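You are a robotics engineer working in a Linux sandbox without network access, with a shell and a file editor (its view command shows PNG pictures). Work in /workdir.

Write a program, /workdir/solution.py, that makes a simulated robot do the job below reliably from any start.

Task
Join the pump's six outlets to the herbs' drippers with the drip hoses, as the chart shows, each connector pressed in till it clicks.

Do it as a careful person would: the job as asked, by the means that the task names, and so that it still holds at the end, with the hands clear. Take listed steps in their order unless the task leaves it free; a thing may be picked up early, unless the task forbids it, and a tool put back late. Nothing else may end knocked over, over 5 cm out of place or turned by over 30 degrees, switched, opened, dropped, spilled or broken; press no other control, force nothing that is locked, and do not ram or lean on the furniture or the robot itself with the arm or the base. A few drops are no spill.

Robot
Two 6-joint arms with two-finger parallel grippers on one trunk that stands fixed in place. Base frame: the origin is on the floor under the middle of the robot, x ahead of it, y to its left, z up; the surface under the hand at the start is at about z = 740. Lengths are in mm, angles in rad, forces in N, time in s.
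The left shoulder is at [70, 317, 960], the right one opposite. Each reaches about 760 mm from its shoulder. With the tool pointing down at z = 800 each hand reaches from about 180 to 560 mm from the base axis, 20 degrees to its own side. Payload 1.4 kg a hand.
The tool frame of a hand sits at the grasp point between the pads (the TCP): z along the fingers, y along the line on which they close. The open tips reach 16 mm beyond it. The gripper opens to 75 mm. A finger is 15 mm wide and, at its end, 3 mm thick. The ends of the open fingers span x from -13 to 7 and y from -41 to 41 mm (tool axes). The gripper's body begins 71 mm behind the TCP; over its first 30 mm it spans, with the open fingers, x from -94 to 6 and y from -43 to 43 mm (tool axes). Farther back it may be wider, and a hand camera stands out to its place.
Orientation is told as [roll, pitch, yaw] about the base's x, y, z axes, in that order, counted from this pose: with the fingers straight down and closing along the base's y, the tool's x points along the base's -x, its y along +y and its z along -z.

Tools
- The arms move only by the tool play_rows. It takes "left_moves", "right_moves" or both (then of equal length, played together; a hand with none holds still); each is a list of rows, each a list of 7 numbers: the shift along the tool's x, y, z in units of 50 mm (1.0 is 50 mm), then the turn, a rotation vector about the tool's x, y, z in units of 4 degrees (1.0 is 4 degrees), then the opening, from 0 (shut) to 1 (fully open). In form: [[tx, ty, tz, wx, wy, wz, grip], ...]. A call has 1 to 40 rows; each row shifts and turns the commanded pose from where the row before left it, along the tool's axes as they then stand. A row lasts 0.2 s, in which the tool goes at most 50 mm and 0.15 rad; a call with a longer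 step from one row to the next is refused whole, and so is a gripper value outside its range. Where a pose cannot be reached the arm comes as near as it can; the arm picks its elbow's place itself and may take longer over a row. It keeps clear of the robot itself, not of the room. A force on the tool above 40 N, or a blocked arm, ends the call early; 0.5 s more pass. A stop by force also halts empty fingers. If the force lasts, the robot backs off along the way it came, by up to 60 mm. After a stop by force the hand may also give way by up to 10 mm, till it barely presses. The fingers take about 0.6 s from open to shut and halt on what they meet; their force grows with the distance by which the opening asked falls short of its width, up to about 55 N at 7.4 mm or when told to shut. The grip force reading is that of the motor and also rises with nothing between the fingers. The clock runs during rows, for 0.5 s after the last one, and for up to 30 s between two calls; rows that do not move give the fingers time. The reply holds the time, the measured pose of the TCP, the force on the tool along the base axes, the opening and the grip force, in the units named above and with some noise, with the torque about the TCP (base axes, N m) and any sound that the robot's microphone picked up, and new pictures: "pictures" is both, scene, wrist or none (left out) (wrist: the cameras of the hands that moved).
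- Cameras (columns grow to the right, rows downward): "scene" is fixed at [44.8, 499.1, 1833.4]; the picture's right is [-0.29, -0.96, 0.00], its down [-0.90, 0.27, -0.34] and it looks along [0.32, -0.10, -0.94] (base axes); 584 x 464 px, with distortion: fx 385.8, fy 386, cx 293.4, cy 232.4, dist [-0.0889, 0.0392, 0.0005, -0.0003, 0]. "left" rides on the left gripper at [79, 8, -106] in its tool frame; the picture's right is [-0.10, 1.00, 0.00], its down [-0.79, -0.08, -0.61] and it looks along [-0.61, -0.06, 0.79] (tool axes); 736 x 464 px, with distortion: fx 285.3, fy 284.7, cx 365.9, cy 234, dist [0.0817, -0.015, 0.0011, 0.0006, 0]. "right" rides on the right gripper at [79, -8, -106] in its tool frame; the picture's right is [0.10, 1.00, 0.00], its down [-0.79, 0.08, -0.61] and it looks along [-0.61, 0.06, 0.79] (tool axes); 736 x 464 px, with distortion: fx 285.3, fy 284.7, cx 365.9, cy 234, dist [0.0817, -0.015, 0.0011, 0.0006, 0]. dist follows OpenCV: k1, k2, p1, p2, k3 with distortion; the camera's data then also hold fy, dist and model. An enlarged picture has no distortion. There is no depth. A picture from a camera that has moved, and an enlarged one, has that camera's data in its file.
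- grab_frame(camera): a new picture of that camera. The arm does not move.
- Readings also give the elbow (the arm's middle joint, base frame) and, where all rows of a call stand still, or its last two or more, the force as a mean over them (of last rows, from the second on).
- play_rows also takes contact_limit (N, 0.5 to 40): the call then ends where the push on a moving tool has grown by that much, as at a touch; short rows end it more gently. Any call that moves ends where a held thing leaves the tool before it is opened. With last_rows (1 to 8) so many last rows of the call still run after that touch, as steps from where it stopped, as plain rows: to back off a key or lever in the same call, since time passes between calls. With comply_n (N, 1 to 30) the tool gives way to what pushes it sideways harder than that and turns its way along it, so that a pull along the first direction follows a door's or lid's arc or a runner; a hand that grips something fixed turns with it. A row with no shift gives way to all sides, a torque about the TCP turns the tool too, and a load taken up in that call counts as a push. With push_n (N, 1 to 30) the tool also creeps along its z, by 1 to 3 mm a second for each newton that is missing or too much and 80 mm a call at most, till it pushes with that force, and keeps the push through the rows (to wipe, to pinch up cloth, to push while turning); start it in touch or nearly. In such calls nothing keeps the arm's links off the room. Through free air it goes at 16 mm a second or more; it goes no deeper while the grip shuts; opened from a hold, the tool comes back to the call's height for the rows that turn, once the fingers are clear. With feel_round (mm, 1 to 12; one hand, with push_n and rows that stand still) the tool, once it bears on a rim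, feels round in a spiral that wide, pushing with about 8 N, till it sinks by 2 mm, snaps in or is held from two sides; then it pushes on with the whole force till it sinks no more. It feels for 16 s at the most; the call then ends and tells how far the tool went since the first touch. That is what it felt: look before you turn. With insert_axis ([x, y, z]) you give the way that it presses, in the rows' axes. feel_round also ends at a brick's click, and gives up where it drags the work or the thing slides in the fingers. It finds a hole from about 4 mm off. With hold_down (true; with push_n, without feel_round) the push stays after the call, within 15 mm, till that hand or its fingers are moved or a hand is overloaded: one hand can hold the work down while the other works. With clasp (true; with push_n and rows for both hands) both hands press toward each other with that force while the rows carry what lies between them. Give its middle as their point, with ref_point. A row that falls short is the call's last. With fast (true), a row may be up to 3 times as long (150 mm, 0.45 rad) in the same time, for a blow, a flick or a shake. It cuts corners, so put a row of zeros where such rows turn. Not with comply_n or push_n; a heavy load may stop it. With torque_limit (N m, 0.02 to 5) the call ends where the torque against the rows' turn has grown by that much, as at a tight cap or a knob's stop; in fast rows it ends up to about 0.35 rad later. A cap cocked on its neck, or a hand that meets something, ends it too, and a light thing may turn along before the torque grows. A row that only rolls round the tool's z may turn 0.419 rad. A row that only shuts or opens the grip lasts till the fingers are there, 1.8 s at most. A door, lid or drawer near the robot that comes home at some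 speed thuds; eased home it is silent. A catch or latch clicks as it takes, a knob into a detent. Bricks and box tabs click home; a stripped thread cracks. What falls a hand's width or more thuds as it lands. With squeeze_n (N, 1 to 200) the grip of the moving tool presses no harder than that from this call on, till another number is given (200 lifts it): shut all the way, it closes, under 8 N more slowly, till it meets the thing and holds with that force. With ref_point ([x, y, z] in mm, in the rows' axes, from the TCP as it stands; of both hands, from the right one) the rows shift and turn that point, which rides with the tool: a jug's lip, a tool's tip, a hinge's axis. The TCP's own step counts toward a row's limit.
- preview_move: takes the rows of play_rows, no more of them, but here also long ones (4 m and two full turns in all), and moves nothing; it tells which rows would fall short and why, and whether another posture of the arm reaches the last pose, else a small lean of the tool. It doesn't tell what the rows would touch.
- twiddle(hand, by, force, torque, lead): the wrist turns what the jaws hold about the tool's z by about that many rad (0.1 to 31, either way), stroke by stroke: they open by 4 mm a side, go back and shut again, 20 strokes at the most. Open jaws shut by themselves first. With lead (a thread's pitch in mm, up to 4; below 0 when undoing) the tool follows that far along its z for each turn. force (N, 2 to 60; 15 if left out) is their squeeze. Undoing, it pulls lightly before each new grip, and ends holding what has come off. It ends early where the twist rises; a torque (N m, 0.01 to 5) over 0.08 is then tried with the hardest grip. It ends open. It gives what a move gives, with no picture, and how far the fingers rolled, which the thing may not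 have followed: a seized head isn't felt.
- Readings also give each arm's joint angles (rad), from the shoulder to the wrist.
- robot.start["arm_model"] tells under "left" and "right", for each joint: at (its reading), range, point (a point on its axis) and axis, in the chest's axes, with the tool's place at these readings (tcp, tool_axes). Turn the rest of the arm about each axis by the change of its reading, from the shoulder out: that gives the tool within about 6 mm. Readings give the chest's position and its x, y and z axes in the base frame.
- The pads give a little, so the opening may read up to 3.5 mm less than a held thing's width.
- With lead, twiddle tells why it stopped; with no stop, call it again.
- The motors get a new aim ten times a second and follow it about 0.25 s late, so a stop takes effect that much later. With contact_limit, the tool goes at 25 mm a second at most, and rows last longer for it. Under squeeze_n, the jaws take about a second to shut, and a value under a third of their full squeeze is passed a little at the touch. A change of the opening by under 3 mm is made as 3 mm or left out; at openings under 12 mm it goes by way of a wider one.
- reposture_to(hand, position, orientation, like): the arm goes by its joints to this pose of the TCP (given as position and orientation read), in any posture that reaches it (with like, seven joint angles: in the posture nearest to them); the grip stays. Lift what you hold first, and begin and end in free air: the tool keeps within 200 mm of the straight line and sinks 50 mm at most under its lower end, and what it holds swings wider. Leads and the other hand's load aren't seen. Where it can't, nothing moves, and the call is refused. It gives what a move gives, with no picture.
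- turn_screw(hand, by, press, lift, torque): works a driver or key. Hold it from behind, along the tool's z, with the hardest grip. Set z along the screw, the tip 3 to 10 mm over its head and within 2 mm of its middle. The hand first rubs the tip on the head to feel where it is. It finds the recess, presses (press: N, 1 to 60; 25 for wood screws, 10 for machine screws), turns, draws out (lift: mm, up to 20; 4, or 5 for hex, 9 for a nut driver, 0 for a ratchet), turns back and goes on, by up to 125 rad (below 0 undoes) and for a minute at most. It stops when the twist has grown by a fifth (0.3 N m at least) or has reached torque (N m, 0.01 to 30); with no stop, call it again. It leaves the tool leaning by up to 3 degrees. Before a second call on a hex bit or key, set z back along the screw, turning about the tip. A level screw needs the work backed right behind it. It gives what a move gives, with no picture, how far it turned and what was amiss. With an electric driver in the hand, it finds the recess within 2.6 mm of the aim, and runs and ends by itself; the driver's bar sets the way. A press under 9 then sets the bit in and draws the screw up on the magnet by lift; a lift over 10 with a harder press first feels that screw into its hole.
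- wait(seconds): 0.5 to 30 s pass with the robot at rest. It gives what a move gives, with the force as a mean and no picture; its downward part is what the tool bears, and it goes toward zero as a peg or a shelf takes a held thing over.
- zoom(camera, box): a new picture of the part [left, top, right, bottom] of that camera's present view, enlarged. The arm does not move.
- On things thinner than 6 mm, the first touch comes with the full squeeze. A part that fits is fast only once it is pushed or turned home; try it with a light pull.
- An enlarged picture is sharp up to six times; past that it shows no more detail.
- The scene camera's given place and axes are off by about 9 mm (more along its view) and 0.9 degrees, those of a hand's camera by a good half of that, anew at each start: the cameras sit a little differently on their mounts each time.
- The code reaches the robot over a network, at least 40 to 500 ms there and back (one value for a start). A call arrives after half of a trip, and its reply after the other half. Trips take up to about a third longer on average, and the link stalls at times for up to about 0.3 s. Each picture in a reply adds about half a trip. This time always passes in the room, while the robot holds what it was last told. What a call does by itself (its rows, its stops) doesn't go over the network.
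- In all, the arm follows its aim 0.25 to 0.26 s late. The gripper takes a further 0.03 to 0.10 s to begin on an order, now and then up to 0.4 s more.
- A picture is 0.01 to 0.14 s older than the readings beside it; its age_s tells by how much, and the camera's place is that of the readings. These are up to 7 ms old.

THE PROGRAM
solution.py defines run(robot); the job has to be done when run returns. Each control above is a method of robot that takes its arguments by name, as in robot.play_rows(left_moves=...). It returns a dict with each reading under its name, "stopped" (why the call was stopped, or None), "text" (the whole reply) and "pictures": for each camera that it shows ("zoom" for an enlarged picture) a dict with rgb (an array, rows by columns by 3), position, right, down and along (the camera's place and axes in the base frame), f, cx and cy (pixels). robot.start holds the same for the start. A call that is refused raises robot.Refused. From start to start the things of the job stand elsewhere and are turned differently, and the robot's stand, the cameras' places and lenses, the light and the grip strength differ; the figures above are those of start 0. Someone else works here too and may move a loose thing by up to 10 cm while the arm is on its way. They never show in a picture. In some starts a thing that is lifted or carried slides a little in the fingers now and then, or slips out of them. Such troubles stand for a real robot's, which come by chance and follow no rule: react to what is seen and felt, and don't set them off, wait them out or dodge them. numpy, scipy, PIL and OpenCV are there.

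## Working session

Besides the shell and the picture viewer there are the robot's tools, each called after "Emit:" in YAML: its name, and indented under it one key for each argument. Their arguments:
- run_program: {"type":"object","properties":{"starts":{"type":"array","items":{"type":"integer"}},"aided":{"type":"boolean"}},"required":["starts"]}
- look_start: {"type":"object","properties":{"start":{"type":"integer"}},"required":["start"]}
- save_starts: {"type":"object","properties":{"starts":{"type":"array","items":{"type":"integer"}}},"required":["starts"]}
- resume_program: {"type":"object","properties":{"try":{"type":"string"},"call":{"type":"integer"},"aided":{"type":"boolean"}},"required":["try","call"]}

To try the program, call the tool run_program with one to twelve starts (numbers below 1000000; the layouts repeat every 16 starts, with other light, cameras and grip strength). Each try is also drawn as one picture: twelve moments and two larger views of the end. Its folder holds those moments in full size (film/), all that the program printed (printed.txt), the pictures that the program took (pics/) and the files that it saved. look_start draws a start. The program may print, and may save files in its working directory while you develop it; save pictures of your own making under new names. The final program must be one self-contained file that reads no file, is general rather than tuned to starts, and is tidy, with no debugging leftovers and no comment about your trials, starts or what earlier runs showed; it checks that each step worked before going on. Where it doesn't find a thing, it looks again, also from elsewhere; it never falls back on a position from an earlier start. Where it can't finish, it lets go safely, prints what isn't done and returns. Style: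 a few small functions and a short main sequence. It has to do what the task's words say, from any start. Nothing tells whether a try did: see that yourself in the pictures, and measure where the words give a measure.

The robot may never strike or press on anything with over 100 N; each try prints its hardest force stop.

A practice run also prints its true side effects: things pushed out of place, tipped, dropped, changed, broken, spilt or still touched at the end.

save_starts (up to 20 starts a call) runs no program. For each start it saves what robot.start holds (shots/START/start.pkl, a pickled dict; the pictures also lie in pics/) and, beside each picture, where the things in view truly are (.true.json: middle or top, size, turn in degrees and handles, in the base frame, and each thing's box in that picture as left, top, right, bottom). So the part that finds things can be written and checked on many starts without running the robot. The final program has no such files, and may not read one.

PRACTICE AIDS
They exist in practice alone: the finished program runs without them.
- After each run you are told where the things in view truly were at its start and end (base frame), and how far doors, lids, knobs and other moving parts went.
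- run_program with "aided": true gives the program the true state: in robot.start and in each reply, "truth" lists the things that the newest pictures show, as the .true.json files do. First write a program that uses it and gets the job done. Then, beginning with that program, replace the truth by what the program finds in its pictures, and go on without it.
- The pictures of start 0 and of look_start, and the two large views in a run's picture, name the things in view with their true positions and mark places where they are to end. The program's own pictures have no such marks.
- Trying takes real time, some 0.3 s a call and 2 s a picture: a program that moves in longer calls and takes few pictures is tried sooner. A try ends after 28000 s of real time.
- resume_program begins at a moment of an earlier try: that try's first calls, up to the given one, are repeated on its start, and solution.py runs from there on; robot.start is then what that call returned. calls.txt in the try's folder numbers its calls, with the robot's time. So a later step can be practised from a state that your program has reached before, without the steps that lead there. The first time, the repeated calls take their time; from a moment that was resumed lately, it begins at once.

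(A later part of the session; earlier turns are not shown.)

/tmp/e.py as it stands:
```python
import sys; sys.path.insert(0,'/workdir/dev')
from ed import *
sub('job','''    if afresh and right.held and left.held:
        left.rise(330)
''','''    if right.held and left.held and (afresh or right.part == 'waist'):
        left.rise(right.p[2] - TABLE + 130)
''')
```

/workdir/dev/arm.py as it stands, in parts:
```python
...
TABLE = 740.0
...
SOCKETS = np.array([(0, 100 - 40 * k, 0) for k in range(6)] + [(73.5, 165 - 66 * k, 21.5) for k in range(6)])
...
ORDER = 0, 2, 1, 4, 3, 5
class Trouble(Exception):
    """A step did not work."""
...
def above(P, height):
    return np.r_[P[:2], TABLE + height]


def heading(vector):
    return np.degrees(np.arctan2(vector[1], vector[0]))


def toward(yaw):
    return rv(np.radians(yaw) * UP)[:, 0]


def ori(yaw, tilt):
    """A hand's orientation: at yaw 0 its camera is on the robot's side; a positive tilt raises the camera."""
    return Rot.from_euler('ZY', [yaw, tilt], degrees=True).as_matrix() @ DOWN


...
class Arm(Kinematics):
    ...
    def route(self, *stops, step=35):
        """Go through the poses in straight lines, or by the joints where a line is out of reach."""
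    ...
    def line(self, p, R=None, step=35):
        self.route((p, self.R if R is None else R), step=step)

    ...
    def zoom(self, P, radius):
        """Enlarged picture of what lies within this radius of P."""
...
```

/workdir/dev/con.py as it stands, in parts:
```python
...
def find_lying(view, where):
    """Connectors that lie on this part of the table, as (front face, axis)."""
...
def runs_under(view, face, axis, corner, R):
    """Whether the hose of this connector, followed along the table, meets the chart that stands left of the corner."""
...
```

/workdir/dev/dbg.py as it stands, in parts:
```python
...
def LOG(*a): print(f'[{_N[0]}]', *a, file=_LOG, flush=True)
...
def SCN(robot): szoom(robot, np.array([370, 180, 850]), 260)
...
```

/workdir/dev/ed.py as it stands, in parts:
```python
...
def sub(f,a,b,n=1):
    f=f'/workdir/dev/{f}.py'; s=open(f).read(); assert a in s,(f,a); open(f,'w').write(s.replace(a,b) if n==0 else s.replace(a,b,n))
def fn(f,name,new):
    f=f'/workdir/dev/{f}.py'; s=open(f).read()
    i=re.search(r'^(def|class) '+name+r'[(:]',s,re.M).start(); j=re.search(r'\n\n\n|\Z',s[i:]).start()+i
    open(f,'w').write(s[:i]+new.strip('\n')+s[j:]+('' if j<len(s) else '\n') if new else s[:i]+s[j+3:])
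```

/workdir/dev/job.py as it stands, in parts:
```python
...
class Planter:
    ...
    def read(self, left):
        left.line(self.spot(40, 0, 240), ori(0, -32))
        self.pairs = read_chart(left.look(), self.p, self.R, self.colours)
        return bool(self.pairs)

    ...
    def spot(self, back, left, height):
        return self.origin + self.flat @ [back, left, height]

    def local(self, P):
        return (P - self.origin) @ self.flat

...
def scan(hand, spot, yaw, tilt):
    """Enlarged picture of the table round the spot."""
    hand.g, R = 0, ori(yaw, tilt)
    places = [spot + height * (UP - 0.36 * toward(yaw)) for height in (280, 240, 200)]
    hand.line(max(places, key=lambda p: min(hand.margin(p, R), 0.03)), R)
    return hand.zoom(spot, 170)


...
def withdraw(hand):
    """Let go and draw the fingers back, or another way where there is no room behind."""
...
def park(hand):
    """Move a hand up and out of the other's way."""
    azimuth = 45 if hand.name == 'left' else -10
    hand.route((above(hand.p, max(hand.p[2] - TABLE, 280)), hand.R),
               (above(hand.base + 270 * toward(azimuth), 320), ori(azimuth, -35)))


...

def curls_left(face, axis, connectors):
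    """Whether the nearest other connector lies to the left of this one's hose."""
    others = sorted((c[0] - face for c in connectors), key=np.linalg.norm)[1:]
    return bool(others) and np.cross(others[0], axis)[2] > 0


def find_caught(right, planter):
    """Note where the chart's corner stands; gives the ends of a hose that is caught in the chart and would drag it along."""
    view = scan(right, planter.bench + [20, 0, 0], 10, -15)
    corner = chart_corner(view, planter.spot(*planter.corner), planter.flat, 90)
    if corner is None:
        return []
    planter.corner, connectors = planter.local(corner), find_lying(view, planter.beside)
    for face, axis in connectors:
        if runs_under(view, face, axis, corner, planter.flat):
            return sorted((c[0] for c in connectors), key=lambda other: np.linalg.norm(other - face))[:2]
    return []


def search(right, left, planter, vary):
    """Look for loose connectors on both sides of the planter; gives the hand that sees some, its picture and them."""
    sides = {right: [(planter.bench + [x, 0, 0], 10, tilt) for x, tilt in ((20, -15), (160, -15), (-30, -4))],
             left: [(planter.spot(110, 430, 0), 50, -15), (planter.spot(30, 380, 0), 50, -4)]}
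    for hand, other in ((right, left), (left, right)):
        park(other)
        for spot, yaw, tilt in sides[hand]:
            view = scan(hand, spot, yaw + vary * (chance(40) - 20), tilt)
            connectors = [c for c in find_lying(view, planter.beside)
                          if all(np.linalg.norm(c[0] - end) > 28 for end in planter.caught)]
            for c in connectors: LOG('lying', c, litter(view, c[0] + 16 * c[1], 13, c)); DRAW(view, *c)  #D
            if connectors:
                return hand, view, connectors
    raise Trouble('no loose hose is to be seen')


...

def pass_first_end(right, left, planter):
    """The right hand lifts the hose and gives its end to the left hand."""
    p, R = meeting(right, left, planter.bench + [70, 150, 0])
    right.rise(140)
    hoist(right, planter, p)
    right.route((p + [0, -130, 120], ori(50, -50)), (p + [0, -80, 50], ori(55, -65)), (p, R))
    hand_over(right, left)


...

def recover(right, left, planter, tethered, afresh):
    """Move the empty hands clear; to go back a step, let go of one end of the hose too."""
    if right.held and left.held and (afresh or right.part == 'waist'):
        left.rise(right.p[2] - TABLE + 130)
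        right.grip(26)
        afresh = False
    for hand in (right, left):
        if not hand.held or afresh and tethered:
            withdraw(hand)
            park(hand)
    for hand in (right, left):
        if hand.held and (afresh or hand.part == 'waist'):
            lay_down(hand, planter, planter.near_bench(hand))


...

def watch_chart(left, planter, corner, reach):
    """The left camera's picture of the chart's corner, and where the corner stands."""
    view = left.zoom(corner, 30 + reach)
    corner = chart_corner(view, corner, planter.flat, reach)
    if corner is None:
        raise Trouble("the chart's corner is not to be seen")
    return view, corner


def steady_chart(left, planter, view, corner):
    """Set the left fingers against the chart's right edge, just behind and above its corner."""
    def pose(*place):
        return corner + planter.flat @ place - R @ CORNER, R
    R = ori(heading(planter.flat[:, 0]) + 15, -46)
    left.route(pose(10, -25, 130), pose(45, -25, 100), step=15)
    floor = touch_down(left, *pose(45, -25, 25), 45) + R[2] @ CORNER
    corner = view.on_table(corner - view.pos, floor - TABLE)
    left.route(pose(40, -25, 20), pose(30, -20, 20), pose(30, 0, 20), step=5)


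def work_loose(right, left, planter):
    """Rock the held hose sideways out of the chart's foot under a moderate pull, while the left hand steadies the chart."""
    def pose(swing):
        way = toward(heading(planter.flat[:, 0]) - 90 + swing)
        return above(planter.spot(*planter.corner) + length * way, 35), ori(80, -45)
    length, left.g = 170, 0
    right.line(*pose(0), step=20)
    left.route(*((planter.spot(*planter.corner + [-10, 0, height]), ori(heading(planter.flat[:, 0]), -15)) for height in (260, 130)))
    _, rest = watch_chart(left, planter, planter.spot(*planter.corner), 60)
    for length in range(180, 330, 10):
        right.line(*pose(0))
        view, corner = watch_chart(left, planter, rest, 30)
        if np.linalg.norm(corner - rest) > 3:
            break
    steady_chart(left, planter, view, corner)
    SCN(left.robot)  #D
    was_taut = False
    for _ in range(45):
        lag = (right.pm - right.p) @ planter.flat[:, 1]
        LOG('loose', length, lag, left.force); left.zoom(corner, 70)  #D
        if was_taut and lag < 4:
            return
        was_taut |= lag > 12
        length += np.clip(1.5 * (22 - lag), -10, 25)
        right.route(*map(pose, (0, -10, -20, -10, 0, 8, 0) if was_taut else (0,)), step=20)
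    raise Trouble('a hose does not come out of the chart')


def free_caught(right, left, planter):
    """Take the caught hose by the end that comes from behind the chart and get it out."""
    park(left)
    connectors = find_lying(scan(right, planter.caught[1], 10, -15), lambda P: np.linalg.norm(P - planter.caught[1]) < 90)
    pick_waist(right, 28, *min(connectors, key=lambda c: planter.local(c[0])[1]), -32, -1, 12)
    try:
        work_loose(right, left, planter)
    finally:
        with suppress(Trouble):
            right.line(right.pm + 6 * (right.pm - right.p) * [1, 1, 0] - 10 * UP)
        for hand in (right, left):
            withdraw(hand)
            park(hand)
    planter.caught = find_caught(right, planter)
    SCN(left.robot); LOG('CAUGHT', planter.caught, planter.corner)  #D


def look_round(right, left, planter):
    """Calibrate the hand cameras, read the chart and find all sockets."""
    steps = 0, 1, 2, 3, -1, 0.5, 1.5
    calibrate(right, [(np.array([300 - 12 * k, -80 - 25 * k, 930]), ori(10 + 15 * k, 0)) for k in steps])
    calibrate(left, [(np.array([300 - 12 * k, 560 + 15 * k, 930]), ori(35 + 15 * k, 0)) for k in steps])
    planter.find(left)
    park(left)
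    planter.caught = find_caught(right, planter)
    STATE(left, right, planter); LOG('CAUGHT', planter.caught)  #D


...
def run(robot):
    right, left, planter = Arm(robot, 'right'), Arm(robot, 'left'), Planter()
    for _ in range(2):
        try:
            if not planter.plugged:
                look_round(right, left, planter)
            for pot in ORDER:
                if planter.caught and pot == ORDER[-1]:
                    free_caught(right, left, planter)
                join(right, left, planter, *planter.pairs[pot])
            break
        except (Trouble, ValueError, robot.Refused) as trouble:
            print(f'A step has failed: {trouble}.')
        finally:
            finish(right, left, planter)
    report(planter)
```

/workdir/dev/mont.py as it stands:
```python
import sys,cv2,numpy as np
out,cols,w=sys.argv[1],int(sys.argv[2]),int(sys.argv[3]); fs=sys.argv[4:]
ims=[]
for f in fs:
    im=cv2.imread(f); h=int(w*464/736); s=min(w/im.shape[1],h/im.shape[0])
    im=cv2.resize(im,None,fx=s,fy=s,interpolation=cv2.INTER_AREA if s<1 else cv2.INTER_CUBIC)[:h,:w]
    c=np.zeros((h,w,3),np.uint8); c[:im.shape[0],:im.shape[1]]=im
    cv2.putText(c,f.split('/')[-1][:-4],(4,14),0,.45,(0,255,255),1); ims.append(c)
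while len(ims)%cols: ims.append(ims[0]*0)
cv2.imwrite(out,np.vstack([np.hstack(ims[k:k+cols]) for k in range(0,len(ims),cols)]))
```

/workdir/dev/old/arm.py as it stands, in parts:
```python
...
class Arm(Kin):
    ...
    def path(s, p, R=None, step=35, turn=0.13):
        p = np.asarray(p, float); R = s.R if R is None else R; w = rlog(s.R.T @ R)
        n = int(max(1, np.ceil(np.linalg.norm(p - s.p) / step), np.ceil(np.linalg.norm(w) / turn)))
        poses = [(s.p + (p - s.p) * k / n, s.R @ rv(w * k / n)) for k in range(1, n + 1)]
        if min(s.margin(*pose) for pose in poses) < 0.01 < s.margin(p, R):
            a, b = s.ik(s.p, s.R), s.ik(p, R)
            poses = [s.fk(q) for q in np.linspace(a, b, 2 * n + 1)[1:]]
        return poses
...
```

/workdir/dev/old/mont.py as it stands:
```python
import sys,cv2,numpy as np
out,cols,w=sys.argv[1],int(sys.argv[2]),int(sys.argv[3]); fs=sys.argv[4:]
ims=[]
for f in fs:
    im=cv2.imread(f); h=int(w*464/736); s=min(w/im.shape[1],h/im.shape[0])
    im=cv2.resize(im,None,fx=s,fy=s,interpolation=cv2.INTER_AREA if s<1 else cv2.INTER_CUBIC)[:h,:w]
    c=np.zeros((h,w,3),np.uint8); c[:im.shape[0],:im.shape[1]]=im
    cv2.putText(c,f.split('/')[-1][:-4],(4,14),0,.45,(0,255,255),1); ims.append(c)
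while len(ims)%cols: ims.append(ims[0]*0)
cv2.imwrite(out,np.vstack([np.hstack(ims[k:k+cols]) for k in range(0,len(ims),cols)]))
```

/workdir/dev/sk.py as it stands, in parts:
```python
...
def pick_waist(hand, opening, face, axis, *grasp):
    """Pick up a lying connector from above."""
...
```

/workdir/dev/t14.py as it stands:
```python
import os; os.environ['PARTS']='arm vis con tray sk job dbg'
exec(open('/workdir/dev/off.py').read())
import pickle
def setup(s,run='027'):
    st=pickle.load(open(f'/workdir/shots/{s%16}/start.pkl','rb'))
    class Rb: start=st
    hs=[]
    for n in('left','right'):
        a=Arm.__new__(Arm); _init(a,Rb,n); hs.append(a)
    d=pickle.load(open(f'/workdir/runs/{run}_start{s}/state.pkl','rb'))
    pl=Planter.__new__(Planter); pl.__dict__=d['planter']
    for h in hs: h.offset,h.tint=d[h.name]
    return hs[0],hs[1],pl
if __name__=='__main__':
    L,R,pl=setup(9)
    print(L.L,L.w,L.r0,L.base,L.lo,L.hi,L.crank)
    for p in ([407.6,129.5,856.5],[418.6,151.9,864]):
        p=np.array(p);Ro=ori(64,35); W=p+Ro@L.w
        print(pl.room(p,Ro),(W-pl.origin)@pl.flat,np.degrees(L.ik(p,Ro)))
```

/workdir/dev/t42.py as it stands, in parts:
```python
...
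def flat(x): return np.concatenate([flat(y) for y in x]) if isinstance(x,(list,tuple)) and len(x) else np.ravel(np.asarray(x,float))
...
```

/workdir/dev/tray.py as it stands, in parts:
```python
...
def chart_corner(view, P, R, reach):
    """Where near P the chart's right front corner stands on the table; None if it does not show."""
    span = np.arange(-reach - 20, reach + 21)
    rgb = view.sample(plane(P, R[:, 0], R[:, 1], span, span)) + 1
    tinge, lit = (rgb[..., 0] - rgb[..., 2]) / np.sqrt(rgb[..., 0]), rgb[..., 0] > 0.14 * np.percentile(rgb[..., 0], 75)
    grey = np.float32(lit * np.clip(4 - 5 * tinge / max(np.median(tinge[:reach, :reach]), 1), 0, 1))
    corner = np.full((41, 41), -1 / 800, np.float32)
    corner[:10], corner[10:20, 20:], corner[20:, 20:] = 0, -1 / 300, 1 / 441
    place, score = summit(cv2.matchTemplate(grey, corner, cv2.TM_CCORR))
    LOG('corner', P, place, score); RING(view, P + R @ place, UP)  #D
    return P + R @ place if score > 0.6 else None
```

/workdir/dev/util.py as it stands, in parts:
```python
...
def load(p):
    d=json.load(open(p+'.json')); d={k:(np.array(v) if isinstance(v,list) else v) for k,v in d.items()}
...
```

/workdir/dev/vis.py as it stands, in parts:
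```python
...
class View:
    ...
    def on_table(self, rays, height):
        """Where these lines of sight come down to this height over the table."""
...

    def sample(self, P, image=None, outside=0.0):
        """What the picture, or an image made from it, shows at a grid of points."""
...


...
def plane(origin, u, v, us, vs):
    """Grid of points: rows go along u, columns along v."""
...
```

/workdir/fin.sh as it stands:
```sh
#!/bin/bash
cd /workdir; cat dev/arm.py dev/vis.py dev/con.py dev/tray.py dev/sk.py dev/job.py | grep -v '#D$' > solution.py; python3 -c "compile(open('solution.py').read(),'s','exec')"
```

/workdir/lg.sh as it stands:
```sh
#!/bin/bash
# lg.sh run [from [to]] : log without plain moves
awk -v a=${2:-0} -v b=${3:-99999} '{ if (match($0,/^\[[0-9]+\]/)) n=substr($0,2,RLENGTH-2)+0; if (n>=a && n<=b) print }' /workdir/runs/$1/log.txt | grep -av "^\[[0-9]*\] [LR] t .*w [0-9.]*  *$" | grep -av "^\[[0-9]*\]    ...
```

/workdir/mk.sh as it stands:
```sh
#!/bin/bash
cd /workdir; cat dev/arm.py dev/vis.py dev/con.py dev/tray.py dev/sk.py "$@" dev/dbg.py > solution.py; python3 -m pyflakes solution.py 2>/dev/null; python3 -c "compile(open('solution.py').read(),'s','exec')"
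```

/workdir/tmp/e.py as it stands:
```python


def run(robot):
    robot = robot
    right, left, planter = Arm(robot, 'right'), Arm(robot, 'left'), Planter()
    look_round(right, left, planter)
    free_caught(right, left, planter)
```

```bash
cd /workdir; cat dev/sk.py; for s in 2 3 18 115; do echo == $s; W=170 ./lg.sh 047_start$s 35 | tail -25; done
```

```text
# ---- Taking hold of connectors

def calibrate(hand, poses):
    """Find the camera's true place on the hand from the fingertips, and its colour cast from the table."""
    hand.g, hand.offset, wood = 60, np.zeros(3), 0
    for k, pose in enumerate(poses):
        hand.line(*pose)
        view = hand.zoom(hand.pm + hand.Rm @ CORNER, 33)
        red, green, blue = cv2.split(blur(view.rgb, 0.8))
        wood = np.maximum(wood, red - 0.6 * blue)
        (a, b), thickness = find_fingertips(view, hand.pm, hand.Rm, wood)
        scale = (hand.width + 3.3) / (b[1] - a[1])
        LOG('fingertips', a, b, scale, scale * thickness)  #D
        if k and abs(a[0] - b[0]) < 1.5 and abs(scale - 1) < 0.25 and np.abs(scale * thickness - 3.6).max() < 1:
            hand.offset = CORNER - scale * ((a + b) / 2 - hand.lens.pos) - hand.lens.pos
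            hand.tint = np.clip((np.median((red - green)[(red > 90) & (red < 252) & (green > 0.68 * red)]) + 25) / 55, 0.75, 1.2)
            return
    raise Trouble('the fingertips are not to be seen')


def track(hand, face, axis, reach, rad=0.1):
    """Look closely at the connector that is expected here and return its pose."""
    for reach in (reach, reach + 18):
        view = hand.zoom(face - 11 * axis, 20 + reach)
        for guess in align(view, face, axis, reach):
            f, a, score = fit_connector(view, guess, axis, near(face, axis, reach / 2, rad))
            LOG('fit', f, a, 'moved', f - face, round(score, 2)); DRAW(view, f, a, getattr(view, 'dbg', None))  #D
            if score > 0.4:
                return f, a
    raise Trouble('a connector is not where it was')


def pin_pose(face, axis, tilt, gap=7):
    """Pose in which the fingers stand on the table beside the pin, gap mm before the body."""
    R, t = ori(heading(-axis), tilt), np.radians(tilt)
    ahead = 12.5 * np.cos(t) + (13 + 12.5 * np.sin(t)) * np.tan(np.radians(39) + t) + gap
    return face + ahead * toward(heading(axis)) - 6.3 * UP - R @ CORNER, R


def waist_pose(face, axis, tilt, sense, back):
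    """Pose in which the fingers stand beside a lying connector, so far behind its face."""
    R = ori(heading(sense * axis), tilt)
    return face - back * axis - 5 * UP - R @ [1.5, 0, 14], R


def rear_pose(face, axis, side):
    """Pose in which the fingers hold the body from behind."""
    y = unit(side - axis * (axis @ side))
    z = rv(-np.radians(SLANT) * y) @ axis
    R = np.c_[np.cross(y, z), y, z]
    return face - 8.5 * axis - R @ [1.5, 0, 16], R


def reach_down(hand, face, axis, grasp):
    """Bring the open fingers down round a lying connector, looking again on the way."""
    for height, reach in ((70, 35), (18, 10)):
        p, R = grasp(face, axis)
        hand.line(p + height * UP, R)
        face, axis = track(hand, face, axis, reach, 0.2)
    return face, axis


def touch_down(hand, p, R, beyond):
    """Lower the fingertips till they meet the table, at most so far beyond this pose; gives the hand's height."""
    hand.settle(p + 8 * UP, R, step=6, within=2.5)
    rest = np.clip(hand.force[2], -2, 1)
    with suppress(Trouble):
        while hand.force[2] < rest + 4.5 and hand.p[2] > p[2] - beyond:
            hand.line(hand.p - 2.6 * UP, step=1.4)
    return hand.pm[2]


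def pick_pin(hand, face, axis, tilt):
    """Pick up a lying connector by its pin; the hand comes up empty if the connector does not lie flat."""
    def skim(gap, height=2):
        p, R = pin_pose(face, axis, tilt, gap)
        return np.r_[p[:2], floor + height], R
    hand.g = 26
    face, axis = reach_down(hand, face, axis, lambda f, a: pin_pose(f, a, tilt))
    if axis[2] < -0.3:
        hand.rise(110)
        return
    hand.g = 20
    floor = touch_down(hand, *pin_pose(face, axis, tilt), 9)
    hand.line(*skim(7), step=2)
    face, axis = track(hand, face, axis, 5)
    for gap in (7, 11):
        hand.settle(*skim(gap), step=2, within=2)
        hand.grip(9)
        if hand.width < 10.5:
            break
        hand.grip(16)
    hand.route(skim(gap - 8), skim(gap - 8, -1), step=1.5)
    hand.clasp(face, axis, 'pin')
    hand.line(hand.p + 40 * UP, step=15)


def pick_waist(hand, opening, face, axis, *grasp):
    """Pick up a lying connector from above."""
    hand.g = 28
    face, axis = reach_down(hand, face, axis, lambda f, a: waist_pose(f, a, *grasp))
    hand.g = opening
    touch_down(hand, *waist_pose(face, axis, *grasp), 0)
    hand.clasp(face, axis, 'waist')
    hand.line(hand.p + 40 * UP, step=15)


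def take_rear(hand, face, axis, side):
    """Take the body of a connector from behind, looking again on the way."""
    hand.g = 36
    for back, reach in ((70, 50), (30, 12), (0, 5), (0, 5)):
        p, R = rear_pose(face, axis, side)
        hand.settle(p - back * R @ [-0.3, 0, 1], R, step=35 if back > 40 else 10, within=1.5 + back)
        face, axis = track(hand, face, axis, reach)
    hand.clasp(face, axis, 'rear')


def hand_over(right, left):
    """The left hand takes the connector that the right one holds out by its pin."""
    face, axis = right.to_base(*right.held)
    take_rear(left, face, axis, right.Rm[:, 1])
    right.grip(22)
    away = right.p + 25 * axis - 15 * right.R[:, 2]
    right.route((away, right.R), (away - 50 * right.R[:, 2], right.R), step=20)


# ---- Plugging a connector in

def upright(hand, up, yaw):
    """Orientation in which the held connector points straight down."""
    axis = hand.held[1]
    R = ori(yaw, -np.degrees(np.arctan2(axis[0], axis[2])))
    return rv(np.cross(R @ axis, -up)) @ R


def pin_tip(hand):
    return hand.held[0] + 11 * hand.held[1]


def pin_place(hand):
    return hand.pm + hand.Rm @ pin_tip(hand)


def look_at_pin(hand, mouth):
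    """Enlarged picture of the held connector and the socket below it."""
    face, axis = hand.to_base(*hand.held)
    return hand.zoom((face - 10 * axis + mouth) / 2, 13 + 0.4 * np.linalg.norm(face - 10 * axis - mouth))


def pin_shows(hand, view):
    """Whether the end of the held connector's pin is in sight, as orange as its body."""
    face, axis = hand.to_base(*hand.held)
    across = unit(np.cross(view.pos - face, axis))
    pin, body = (plane(face + radius * np.cross(axis, across), axis, across, along, (-0.7, 0, 0.7))
                 for radius, along in ((2.2, (7, 7.5, 8)), (7, (-8, -6, -4))))
    a, b = (view.sample(part).mean((0, 1)) + 3 for part in (pin, body))
    return view.sample(pin, view.orange).mean() > 0.65 and np.linalg.norm(a / a.sum() - b / b.sum()) < 0.145


def refit(hand, view, slides=(0,)):
    """Note how the connector sits in the fingers; gives what it hides in the picture."""
    face, axis = hand.to_base(*hand.held)
    fits = [fit_connector(view, face + slide * axis, axis, near(face, axis, 2, 0.02), gripped=True) for slide in slides]
    face, axis, score = max(fits, key=lambda fit: fit[2])
    LOG('held', hand.to_tool(face, axis), score); DRAW(view, face, axis)  #D
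    if score > 0.25:
        hand.held = hand.to_tool(face, axis)
    return cv2.dilate(silhouette(view, *hand.to_base(*hand.held)), np.ones((7, 7)))


def hover(hand, mouth, R, yaw):
    """Bring the pin over the socket; gives the mouth's place and how the socket looks."""
    up = R[:, 2]
    for height, sweep, enough in ((22, 0, 1), (7, 0, 0.72), (7, 15, 0.62), (7, 24, 0.5)):
        turn = upright(hand, up, yaw)
        p = mouth - turn @ pin_tip(hand)
        if sweep:
            hand.route(*((p + 3 * up + min(sweep, a / 15) * R @ toward(yaw + 90 + a), turn) for a in range(0, 631, 30)), step=8)
        hand.line(p + height * up, turn, step=height)
        view = look_at_pin(hand, mouth)
        hidden = refit(hand, view, (0, -4, 4, 8))
        found, score = find_socket(view, mouth, R, 6, hidden)
        LOG('socket', mouth, found - mouth, score); RING(view, found, up)  #D
        if score > min(enough, 0.68):
            mouth = found
        if score > enough:
            return mouth, top_patch(view, mouth, R, 50, 0.2, hidden)
    raise Trouble('a socket is not to be seen')


def centre(hand, mouth, up):
    """Let the pin down to just over the mouth, steering it by the readings."""
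    for _ in range(9):
        off = pin_place(hand) - mouth
        miss, low = off - up * (up @ off), up @ off < 2
        if low and np.linalg.norm(miss) < 0.6:
            break
        hand.line(hand.p - (0.35 if low else 0.7) * miss + up * np.clip(1.3 - up @ off, -0.3 if low else -2, 0.6))
    LOG('poke from', pin_place(hand) - mouth, hand.force)  #D


class Push:
    """A push on the held connector that keeps its pin on a straight line although the joints give."""

    def __init__(self, hand, up):
        self.hand, self.up, self.q = hand, up, hand.ik(hand.p, hand.R)
        self.stroke, self.load, self.touch = 0, 0, pin_place(hand)
        self.give = GIVE * [(self.height(self.q + dq) - self.height(self.q)) / 1e-4 for dq in 1e-4 * np.eye(6)]

    def height(self, q):
        p, R = self.hand.fk(q)
        return self.up @ (p + R @ pin_tip(self.hand))

    def sag(self, load):
        """How far the joints give under this load."""
        return self.height(self.q) - self.height(self.q - load * self.give)

    def go(self, stroke, load):
        """Aim so far below the starting point, bracing the joints for the load that is expected."""
        p, R = self.hand.fk(self.q - load * self.give)
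        self.hand.line(p + self.up * (self.sag(load) - stroke), R, step=3)
        if self.load < 1.5:
            self.touch = pin_place(self.hand)
        self.stroke, self.load = stroke, max(0, self.hand.force @ self.up - 1)

    def clicks(self, limit):
        """Push on up to this load; tells whether the click was heard."""
        for _ in range(16):
            if self.load < (13 if 'snap' in self.hand.heard else limit):
                self.go(self.stroke + (2.5 if self.load < 20 else 1.5), self.load + np.clip(self.load - 3, -self.load, 2))
        LOG('poke to', limit, round(self.stroke, 1), self.hand.force, self.hand.heard)  #D
        return 'snap' in self.hand.heard

    def wiggle(self):
        """Twist the connector to and fro and press it round in a small circle, which frees a pin that jams."""
        hand, lever = self.hand, self.hand.pm - pin_place(self.hand)
        def pose(phase):
            twist = rv(0.14 * np.sin(np.radians(2 * phase)) * self.up)
            return hand.p + twist @ lever - lever + 2 * toward(phase), twist @ hand.R
        hand.route(*map(pose, range(30, 361, 30)), (hand.p, hand.R))
        self.load = max(0, hand.force @ self.up - 1)
        LOG('wiggled', hand.force, hand.heard)  #D

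    def relax(self):
        for _ in range(5):
            if self.load > 3:
                self.go(self.stroke - max(2, 0.7 * self.sag(self.load)), 0)
        LOG('poke rest', round(self.stroke, 1), self.hand.force)  #D


def seat(hand, push, mouth):
    """Press a pin home and tell whether it clicked; between presses, a new grip lets the connector right itself."""
    up = push.up
    for limit in (16, 18, 20, 23, 26, 20, 29):
        if not push.clicks(limit):
            push.wiggle()
            push.clicks(limit)
        push.relax()
        if 'snap' in hand.heard:
            return True
        face = hand.to_base(*hand.held)[0]
        face += up * max(up @ (mouth - face), -0.5)
        LOG('regrip above mouth', up @ (hand.to_base(*hand.held)[0] - mouth))  #D
        hand.grip(21)
        hand.settle(*rear_pose(face, -up, hand.R[:, 1]), step=2, within=1.5)
        hand.clasp(face, -up, 'rear')
        push = Push(hand, up)
    return 'snap' in hand.heard


def find_hole(hand, mouth, R, yaw):
    """Set the held connector's pin into the socket; gives the push that is under way."""
    up, hand.heard = R[:, 2], ''
    mouth, looks = hover(hand, mouth, R, yaw)
    for _ in range(8):
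        centre(hand, mouth, up)
        push = Push(hand, up)
        if push.clicks(8) or not pin_shows(hand, view := look_at_pin(hand, mouth)):
            return push
        hidden = refit(hand, view)
        place, score = summit(correlate(*top_patch(view, pin_place(hand), R, 85, 0.2, hidden), *looks))
        LOG('poke missed', push.touch - mouth, pin_place(hand) - mouth, 0.2 * place, score); RING(view, pin_place(hand) + 0.2 * R @ place, up)  #D
        if score > 0.5:
            aside = 0.85 * ((push.touch - mouth) @ R + 0.2 * place)
            mouth = mouth + R @ [*aside[:2], up @ (pin_place(hand) - mouth) + min(push.load, 10) / 4]
        push.go(-5.5, 0)
    raise Trouble('a pin did not find its hole')
== 2
[41] CAUGHT [([374.77, 83.11, 750.66]), ([376.43, 43.84, 750.56])]
[46] fit [371.57 48.8 749.86] [-1. -0.03 -0.04] moved [-6.41 1.85 -2.59] 0.94
[48] fit [367.61 51.98 749.55] [-1. -0.03 -0.04] moved [-3.96 3.18 -0.3 ] 0.95
[52] clasp waist (([12.07, 1.39, 6.79]), ([ 0.87, -0.01, -0.5 ]))
[57] corner [487.13 91.24 740. ] [ -7.04 -11.77 0. ] 0.9209633
[59] corner [479.81 79.65 740. ] [0.18 0.1 0. ] 0.8627522
[61] corner [479.81 79.65 740. ] [ 0.54 -0.24 0. ] 0.84884524
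[63] corner [479.81 79.65 740. ] [ 0.34 -0.06 0. ] 0.86624646
[65] corner [479.81 79.65 740. ] [ 0.57 -0.2 0. ] 0.8566391
[67] corner [479.81 79.65 740. ] [ 0.22 -0.09 0. ] 0.8574626
[69] corner [479.81 79.65 740. ] [ 0.55 -0.35 0. ] 0.86286867
[71] corner [479.81 79.65 740. ] [ 0.51 -0.22 0. ] 0.84768724
[73] corner [479.81 79.65 740. ] [ 0.19 -0.13 0. ] 0.83191156
[75] corner [479.81 79.65 740. ] [ 2.94 -7.17 0. ] 0.87114966
[91] loose 260 1.6755952698789311 [ 1.6 -4.2 0.2]
[93] loose 285.0 10.424918908177839 [ 1.6 -4.2 0.2]
[95] loose 302.36262163773324 15.21767461131582 [ 1.6 -4.2 0.2]
[97] loose 312.5361097207595 13.47053709131792 [ 1.6 -4.2 0.2]
[99] loose 325.3303040837826 17.357681136627 [ 1.6 -4.2 0.2]
[101] loose 332.2937823788421 0.1739153283579764 [ 1.6 -4.2 0.2]
[111] corner [487.13 91.24 740. ] [17.58 10.77 0. ] 0.9456799
[111] passes the corner at -303.6491963687908
[111] passes the corner at -117.73996725179266
[111] passes the corner at -244.21204562298507
[112] CAUGHT [] [ 206.78 -224.98 0. ]
== 3
[36] survey 10 -20 [1.02 1.81 1.85] [2.22 0.2 3.23] [ 5 9 10]
[38] survey 11 -20 [1.53 1.87 3.81] [2.31 0.17 3.12] [10 11]
[41] corner [537.58 87.22 740. ] [49.16 2.32 0. ] 0.8237541
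[41] passes the corner at -226.6773417000118
[41] passes the corner at 40.20102883512183
[41] CAUGHT [([462.59, 53.82, 773.09]), ([490.09, 24.41, 766.9 ])]
[46] fit [470.38 17.39 759.63] [-0.85 -0.52 -0.08] moved [-12.11 -11.07 -8.97] 0.97
[48] fit [466.32 15.86 758.99] [-0.85 -0.52 -0.1 ] moved [-4.06 -1.52 -0.64] 0.97
[53] clasp waist (([9.32, 1.1 , 6.83]), ([ 0.9 , -0. , -0.44]))
[58] corner [586.55 92.14 740. ] [58.33 60. 0. ] 0.45618355
[65] Traceback (most recent call last):
<run_path>.Trouble: the chart's corner is not to be seen
== 18
[36] survey 10 -20 [ 2.1 -2.99 1.46] [ 0.44 -5.84 -1.55] [ 5 8 9 10 11]
[38] survey 11 -20 [ 1.04 -3.19 0.97] [-0.1 -5.83 -1.54] [ 9 10 11]
[41] corner [475.35 112.92 740. ] [ 8.35 -26.37 0. ] 0.91952556
[41] passes the corner at -286.0622533383973
[41] passes the corner at -229.18644212560633
[41] passes the corner at -52.39577028240144
[41] passes the corner at -2.055556151010663
[41] CAUGHT [([371.88, 79.1 , 750.52]), ([371.15, 38.41, 753.56])]
[46] fit [369.39 47.99 751.54] [-1. -0.01 -0.02] moved [-4.62 4.03 -2.55] 0.95
[48] fit [366.23 50.95 751.01] [-1. -0.02 -0.02] moved [-3.16 2.96 -0.52] 0.94
[53] clasp waist (([11.52, 1.11, 4.91]), ([ 0.86, -0. , -0.51]))
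[58] corner [482.78 86.28 740. ] [-58.82 28.17 0. ] 0.9501185
[60] corner [424.97 116.47 740. ] [ 7.5 26. 0. ] 0.0016505601
[67] Traceback (most recent call last):
<run_path>.Trouble: the chart's corner is not to be seen
== 115
[36] survey 10 -20 [2.24 1.57 2.69] [ 2.74 -0.88 2.43] [ 5 8 9 10 11]
[38] survey 11 -20 [2.38 2.19 3.73] [ 3.06 -0.91 2.53] [ 9 10 11]
[41] corner [535.14 87.12 740. ] [49.24 3.07 0. ] 0.866668
[41] passes the corner at -16.237345556762257
[41] passes the corner at 38.43125021331274
[41] CAUGHT [([463.92, 54.59, 769.74]), ([485. , 20.96, 770.29])]
[46] fit [471.61 16.07 759.01] [-0.84 -0.53 -0.09] moved [-7.66 -7.7 -4.27] 0.97
[48] fit [467.03 15.26 757.67] [-0.84 -0.53 -0.1 ] moved [-4.58 -0.81 -1.34] 0.96
[52] clasp waist (([11.32, 0.79, 7.94]), ([ 0.9 , 0. , -0.44]))
[57] corner [584.24 91.89 740. ] [55.97 60. 0. ] 0.41745162
[64] Traceback (most recent call last):
<run_path>.Trouble: the chart's corner is not to be seen
```

```bash
cd /workdir; python3 dev/cp.py 047_start2 3 520 d57 d75 92 3:d58 18:d58 18:d60 115:d57 3:d41 18:d41; cat dev/cp.py
```

```text
import sys,glob,os
# cp.py run cols width call... : montage of the pictures taken at (or next after) these calls; dN = drawn
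d,cols,w=sys.argv[1:4]; fs=[]
def table(d):
    R=f'/workdir/runs/{d}'
    calls=[int(l.split()[0]) for l in open(R+'/calls.txt') if l.split()[-1] in('zoom','grab_frame')]
    P=sorted([f for f in glob.glob(R+'/pics/*.png') if not f.split('/')[-1].startswith('000')],key=lambda f:int(f.split('/')[-1].split('_')[0]))
    return dict(zip(calls[-len(P):],P))
os.system('rm -f /workdir/tmp/c_*')
for a in sys.argv[4:]:
    if ':' in a: s,a=a.split(':'); d=d.split('start')[0]+'start'+s
    if a[0]=='d': src=f'/workdir/runs/{d}/d{int(a[1:]):04d}.jpg'; n=a
    else: T=table(d); n=min(k for k in T if k>=int(a)); src=T[n]
    f=f'/workdir/tmp/c_{d.split("start")[1]}_{n}{src[-4:]}'; os.system(f'cp {src} {f}'); fs.append(f)
os.system(f'python3 /workdir/dev/mont.py /workdir/tmp/m.jpg {cols} {w} '+' '.join(fs))
```

View /workdir/tmp/m.jpg

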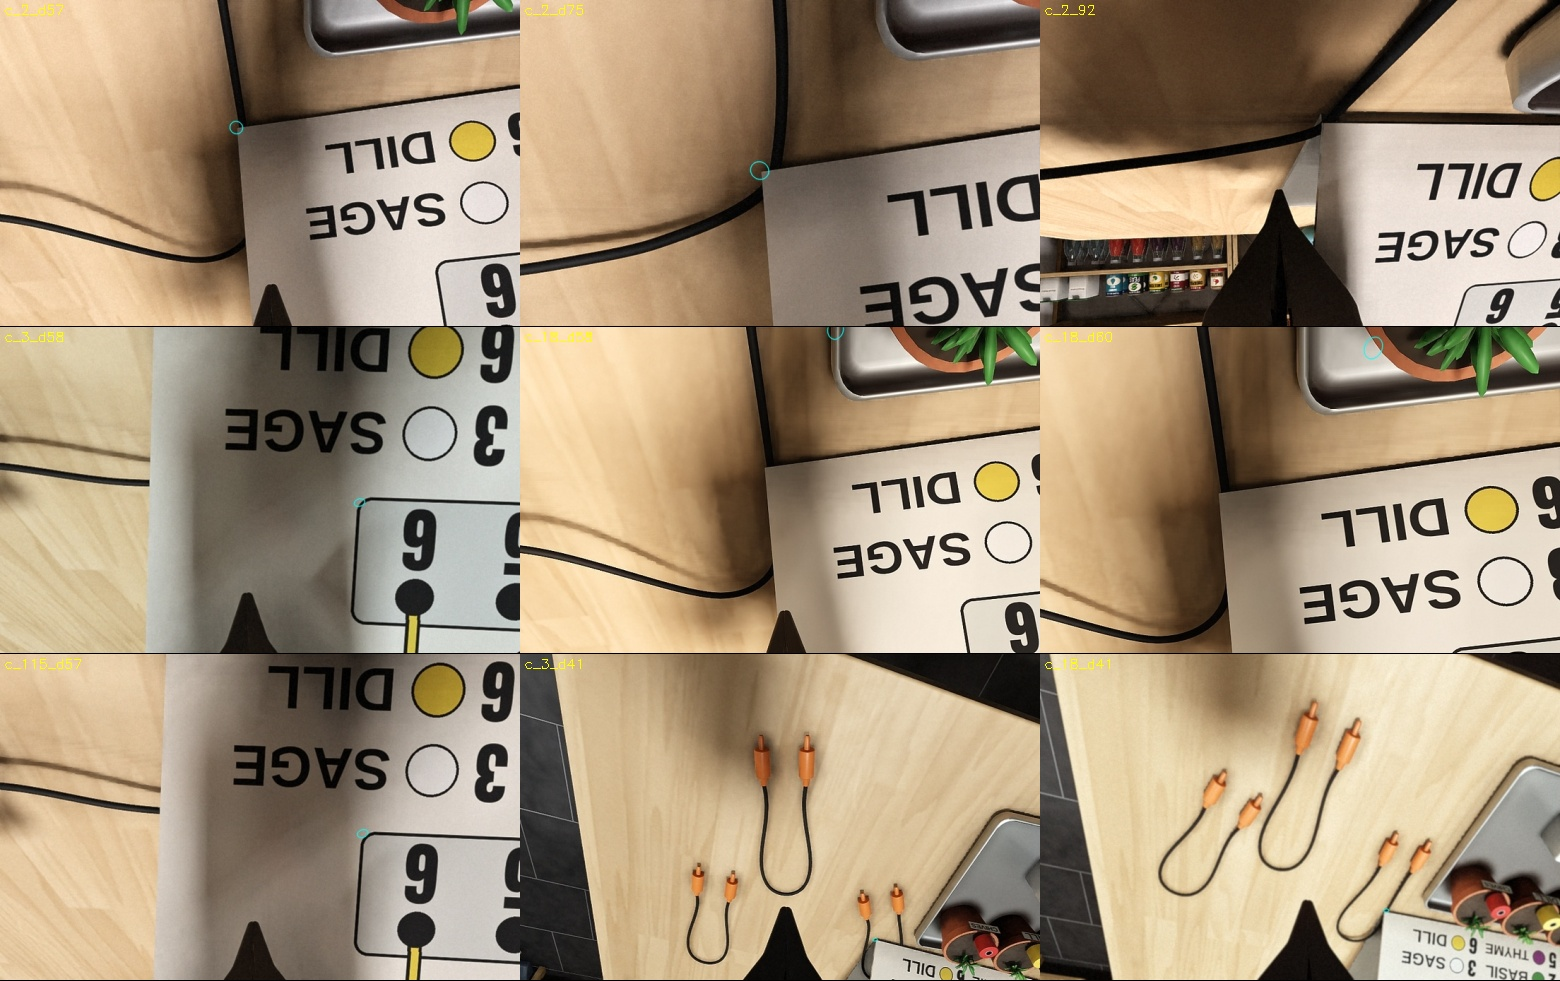

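```bash
cd /workdir; python3 - <<'E'
import json,glob,numpy as np
f=glob.glob('shots/3/pics/*scene*.true.json') or glob.glob('shots/3/*scene*.true.json')
print(f)
d=json.load(open(f[0]))
d=d if isinstance(d,list) else d.get('things',d)
for t in d: print(str(t)[:230])
E
grep -a "corner \[" runs/045_start*/log.txt | cut -c1-140; cat dev/t15.py
```

```text
['shots/3/pics/000_scene.true.json']
{'name': 'drip hose', 'centre': [426.0, -112.0, 742.0], 'corners': [[361.0, -151.0, 747.0], [487.0, -113.0, 742.0], [478.0, -79.0, 742.0], [350.0, -112.0, 747.0]], 'top_z': 747.0, 'box': [365, 225, 421, 232]}
{'name': 'hose connector', 'centre': [342.0, -157.0, 747.0], 'size': [14.0, 14.0, 43.0], 'yaw': 104.0, 'tilt': 90, 'foot_top_z': [740.0, 754.0], 'box': [420, 223, 437, 229]}
{'name': 'hose connector', 'centre': [331.0, -118.0, 747.0], 'size': [14.0, 14.0, 43.0], 'yaw': -72.0, 'tilt': 90, 'foot_top_z': [740.0, 754.0], 'box': [420, 227, 438, 234]}
{'name': 'drip hose', 'centre': [427.0, 619.0, 744.0], 'corners': [[424.0, 558.0, 743.0], [458.0, 566.0, 746.0], [430.0, 695.0, 747.0], [391.0, 685.0, 747.0]], 'top_z': 747.0, 'box': [200, 335, 263, 387]}
{'name': 'hose connector', 'centre': [386.0, 705.0, 747.0], 'size': [14.0, 14.0, 43.0], 'yaw': 11.0, 'tilt': 90, 'foot_top_z': [740.0, 754.0], 'box': [216, 385, 233, 409]}
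{'name': 'hose connector', 'centre': [424.0, 715.0, 747.0], 'size': [14.0, 14.0, 43.0], 'yaw': 15.0, 'tilt': 90, 'foot_top_z': [740.0, 754.0], 'box': [184, 381, 202, 404]}
{'name': 'drip hose', 'centre': [482.0, 613.0, 742.0], 'corners': [[465.0, 554.0, 742.0], [500.0, 554.0, 742.0], [500.0, 686.0, 747.0], [460.0, 686.0, 747.0]], 'top_z': 747.0, 'box': [161, 328, 239, 376]}
{'name': 'hose connector', 'centre': [460.0, 706.0, 747.0], 'size': [14.0, 14.0, 43.0], 'yaw': -2.0, 'tilt': 90, 'foot_top_z': [740.0, 754.0], 'box': [161, 372, 187, 393]}
{'name': 'hose connector', 'centre': [500.0, 706.0, 747.0], 'size': [14.0, 14.0, 43.0], 'yaw': -177.0, 'tilt': 90, 'foot_top_z': [740.0, 754.0], 'box': [137, 364, 162, 384]}
{'name': 'drip hose', 'centre': [556.0, 624.0, 742.0], 'corners': [[540.0, 565.0, 742.0], [575.0, 565.0, 742.0], [575.0, 697.0, 747.0], [534.0, 696.0, 747.0]], 'top_z': 747.0, 'box': [114, 321, 194, 366]}
{'name': 'hose connector', 'centre': [534.0, 716.0, 747.0], 'size': [14.0, 14.0, 43.0], 'yaw': -1.0, 'tilt': 90, 'foot_top_z': [740.0, 754.0], 'box': [112, 361, 138, 382]}
{'name': 'hose connector', 'centre': [574.0, 717.0, 747.0], 'size': [14.0, 14.0, 43.0], 'yaw': -176.0, 'tilt': 90, 'foot_top_z': [740.0, 754.0], 'box': [89, 355, 115, 374]}
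{'name': 'drip hose', 'centre': [547.0, 64.0, 745.0], 'corners': [[492.0, 14.0, 747.0], [608.0, 73.0, 745.0], [592.0, 104.0, 748.0], [471.0, 48.0, 747.0]], 'top_z': 749.0}
{'name': 'hose connector', 'centre': [475.0, 3.0, 747.0], 'size': [14.0, 14.0, 43.0], 'yaw': -60.0, 'tilt': 90, 'foot_top_z': [740.0, 754.0], 'box': [358, 233, 368, 238]}
{'name': 'hose connector', 'centre': [454.0, 37.0, 747.0], 'size': [14.0, 14.0, 43.0], 'yaw': 123.0, 'tilt': 90, 'foot_top_z': [740.0, 754.0], 'box': [357, 238, 371, 243]}
{'name': 'drip hose', 'centre': [590.0, -178.0, 742.0], 'corners': [[517.0, -201.0, 747.0], [648.0, -194.0, 742.0], [648.0, -159.0, 742.0], [516.0, -160.0, 747.0]], 'top_z': 747.0, 'box': [320, 212, 368, 220]}
runs/045_start200/log.txt:[41] corner [469.56 126.02 740.  ] [  5.12 -56.01   0.  ] 0.94504166
runs/045_start201/log.txt:[43] corner [448.76 193.49 740.  ] [32.15 20.42  0.  ] 0.96362066
runs/045_start202/log.txt:[41] corner [493.76  77.31 740.  ] [-4.12 37.92  0.  ] 0.97793925
runs/045_start203/log.txt:[41] corner [492.23 124.25 740.  ] [-18.11 -34.62   0.  ] 0.8981167
runs/045_start204/log.txt:[41] corner [517.71  72.57 740.  ] [14.98  7.61  0.  ] 0.9430624
runs/045_start205/log.txt:[41] corner [483.92 139.35 740.  ] [37.84  4.14  0.  ] 0.9417177
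runs/045_start206/log.txt:[41] corner [484.12 128.22 740.  ] [13.98 25.77  0.  ] 0.9401787
runs/045_start207/log.txt:[41] corner [479.63 106.49 740.  ] [ -3.15 -76.06   0.  ] 0.96156734
runs/045_start208/log.txt:[43] corner [469.39 105.71 740.  ] [ -5.51 -45.59   0.  ] 0.9320551
runs/045_start209/log.txt:[41] corner [551.55  54.79 740.  ] [-49.35 -42.17   0.  ] 0.81368876
runs/045_start212/log.txt:[41] corner [490.15 138.56 740.  ] [-10.41 -56.67   0.  ] 0.9585347
runs/045_start214/log.txt:[41] corner [419.34 169.71 740.  ] [ 11.61 -17.79   0.  ] 0.95123285
__name__='x'
exec(open('/workdir/dev/t14.py').read())
import re
def callpics(d):
    calls=[int(l.split()[0]) for l in open(f'/workdir/runs/{d}/calls.txt') if l.split()[-1] in('zoom',)]
    return dict(zip(calls,pics(d,'zoom')))
def handview(h,f):
    v=View(load(f)); h.Rm=v.R@h.lens.R.T; h.pm=v.pos-h.Rm@h.lens.pos
    return View(load(f),h.Rm@h.offset,h.tint)
def nums(s): return [float(x) for x in re.findall(r'-?\d+\.\d*(?:e-?\d+)?',s)]
if len(sys.argv)>1:
  for s in (3,6,10):
    L,R,pl=setup(s); d=f'027_start{s}'; cp=callpics(d); lines=open(f'/workdir/runs/{d}/log.txt',errors='ignore').read().split('\n'); out=[]
    for i,l in enumerate(lines):
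        m=re.match(r'\[(\d+)\] (held|poke rest)',l)
        if not m: continue
        n=int(m[1])
        if m[2]=='held':
            x=nums(l)
            if len(x)<7: continue
            held=np.array(x[:3]),unit(x[3:6]); kind='miss' if 'missed' in lines[i+1] else 'hov'
        else:
            if nums(l)[2]>-5 or n+1 not in cp: continue
            n+=1; kind='IN'
        v=handview(L,cp[n]); f,a=L.to_base(*held); w=unit(np.cross(a,np.cross(v.pos-f,a)))
        o=v.sample(plane(f+2.2*w,a,np.cross(a,w),np.arange(5,13,1.),np.linspace(-1,1,5)),v.orange).mean(1)
        print(s,n,kind,o.round(1))
```

```bash
cd /workdir; cat > tmp/p52.py <<'E'
import sys; sys.path.insert(0,'dev')
from ed import sub, fn
fn('job','find_caught','''def find_caught(right, planter):
    """Note where the chart's corner stands; gives the ends of a hose that is caught in the chart and would drag it along."""
    view = scan(right, planter.bench + [20, 0, 0], 10, -15)
    corner, connectors = chart_corner(view, planter.spot(*planter.corner), planter.flat, 100), find_lying(view, planter.beside)
    if corner is not None and connectors:
        nearest = by_distance(connectors, corner)[0][0]
        planter.corner = planter.local(above(view.on_table(corner - view.pos, nearest[2] - TABLE - 7), 0))
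        for face, axis in connectors:
            if runs_under(view, face, axis, corner, planter.flat):
                return by_distance(connectors, face)[:2]
    return []
''')
fn('job','curls_left','''def by_distance(connectors, P):
    return sorted(connectors, key=lambda c: np.linalg.norm(c[0] - P))


def curls_left(face, axis, connectors):
    """Whether the nearest other connector lies to the left of this one's hose."""
    return any(np.cross(other - face, axis)[2] > 0 for other, _ in by_distance(connectors, face)[1:2])
''')
sub('job','for end in planter.caught)','for end, _ in planter.caught)')
fn('job','watch_chart','''def watch_chart(left, planter, corner, reach):
    """The left camera's picture of the chart's corner, and where the corner stands."""
    view = left.zoom(corner, 30 + reach)
    corner = chart_corner(view, corner, planter.flat, reach)
    if corner is None:
        raise Trouble("the chart's corner is not to be seen")
    return view, corner


def approach_chart(left, planter):
    """Bring the left hand over the chart's corner, looking again on the way; gives the corner's place."""
    left.g, corner, R = 0, planter.spot(*planter.corner), ori(heading(planter.flat[:, 0]), -15)
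    left.line(corner + planter.flat @ [-60, 0, 270], R)
    for place, reach in (([-60, 0, 190], 70), ([-10, 0, 130], 25)):
        left.line(corner + planter.flat @ place, R)
        _, corner = watch_chart(left, planter, corner, reach)
    return corner
''')
fn('job','work_loose','''def work_loose(right, left, planter, pivot):
    """Rock the held hose sideways out of the chart's foot under a moderate pull, while the left hand steadies the chart."""
    def pose(swing):
        return above(pivot + length * toward(heading(planter.flat[:, 0]) - 90 + swing), 35), ori(80, -45)
    length = 180
    right.line(*pose(0), step=20)
    rest = approach_chart(left, planter)
    for length in range(190, 370, 10):
        right.line(*pose(0))
        view, corner = watch_chart(left, planter, rest, 30)
        if np.linalg.norm(corner - rest) > 3:
            break
    else:
        return
    steady_chart(left, planter, view, corner)
    SCN(left.robot)  #D
    slack = length
    for _ in range(45):
        lag = (right.pm - right.p) @ planter.flat[:, 1]
        LOG('loose', length, lag, right.force); left.zoom(corner, 70)  #D
        if length > slack + 40 and lag < 4:
            return
        length += np.clip(1.5 * (22 - lag), -10, 25)
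        right.route(*map(pose, (0, -10, -20, -10, 0, 8, 0) if lag > 12 else (0,)), step=20)
''')
fn('job','free_caught','''def free_caught(right, left, planter):
    """Take the caught hose by the end that comes from behind the chart, work it loose and look whether it is free."""
    face, axis = min(planter.caught, key=lambda c: planter.local(c[0])[1])
    park(left)
    with suppress(Trouble):
        pick_waist(right, 28, face, axis, -32, -1, 12)
        work_loose(right, left, planter, planter.spot(*planter.corner) + right.pm - face)
    with suppress(Trouble):
        right.line(right.pm + planter.flat @ [0, 50, -10])
    for hand in (right, left):
        withdraw(hand)
        park(hand)
    planter.caught = find_caught(right, planter)
    SCN(left.robot); LOG('CAUGHT', planter.caught, planter.corner)  #D
''')
sub('job','''                if planter.caught and pot == ORDER[-1]:
                    free_caught(right, left, planter)
''','')
sub('job','''            pass_first_end(right, left, planter)
        else:''','''            pass_first_end(right, left, planter)
        elif planter.caught and len(planter.plugged) == len(SOCKETS) - 2:
            free_caught(right, left, planter)
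        else:''')
sub('job','''    SCN(left.robot); LOG('CAUGHT', planter.caught, planter.corner)  #D
''','''    SCN(left.robot); LOG('CAUGHT', planter.caught, planter.corner)  #D
    if planter.caught:
        raise Trouble('a hose does not come out of the chart')
''')
sub('tray',"rgb = view.sample(plane(P, R[:, 0], R[:, 1], span, span)) + 1","rgb = view.sample(plane(P, R[:, 0], R[:, 1], span, span), outside=128) + 1")
# move the chart functions before recover()
s=open('dev/job.py').read()
a=s.index('def watch_chart'); b=s.index('def look_round'); blk=s[a:b]; s=s[:a]+s[b:]
c=s.index('def recover'); s=s[:c]+blk+s[c:]
open('dev/job.py','w').write(s)
E
cat dev/ed.py
```

```text
import re
def sub(f,a,b,n=1):
    f=f'/workdir/dev/{f}.py'; s=open(f).read(); assert a in s,(f,a); open(f,'w').write(s.replace(a,b) if n==0 else s.replace(a,b,n))
def fn(f,name,new):
    f=f'/workdir/dev/{f}.py'; s=open(f).read()
    i=re.search(r'^(def|class) '+name+r'[(:]',s,re.M).start(); j=re.search(r'\n\n\n|\Z',s[i:]).start()+i
    open(f,'w').write(s[:i]+new.strip('\n')+s[j:]+('' if j<len(s) else '\n') if new else s[:i]+s[j+3:])
```

```bash
cd /workdir; python3 - <<'E'
s=open('tmp/p52.py').read()
s=s.replace("""    with suppress(Trouble):
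        right.line(right.pm + planter.flat @ [0, 50, -10])
""","""    with suppress(Trouble):
        right.line(above(right.pm + 50 * planter.flat[:, 1], 28))
""")
open('tmp/p52.py','w').write(s)
E
python3 tmp/p52.py; ./mk.sh dev/job.py tmp/e.py; grep -n "def " dev/job.py | tail -14
```

```text
356:def watch_chart(left, planter, corner, reach):
365:def approach_chart(left, planter):
375:def steady_chart(left, planter, view, corner):
377:    def pose(*place):
386:def work_loose(right, left, planter, pivot):
388:    def pose(swing):
412:def free_caught(right, left, planter):
430:def recover(right, left, planter, tethered, afresh):
445:def advance(right, left, planter, outlet, dripper, failures):
466:def join(right, left, planter, outlet, dripper):
486:def look_round(right, left, planter):
497:def finish(right, left, planter):
508:def report(planter):
521:def run(robot):
```

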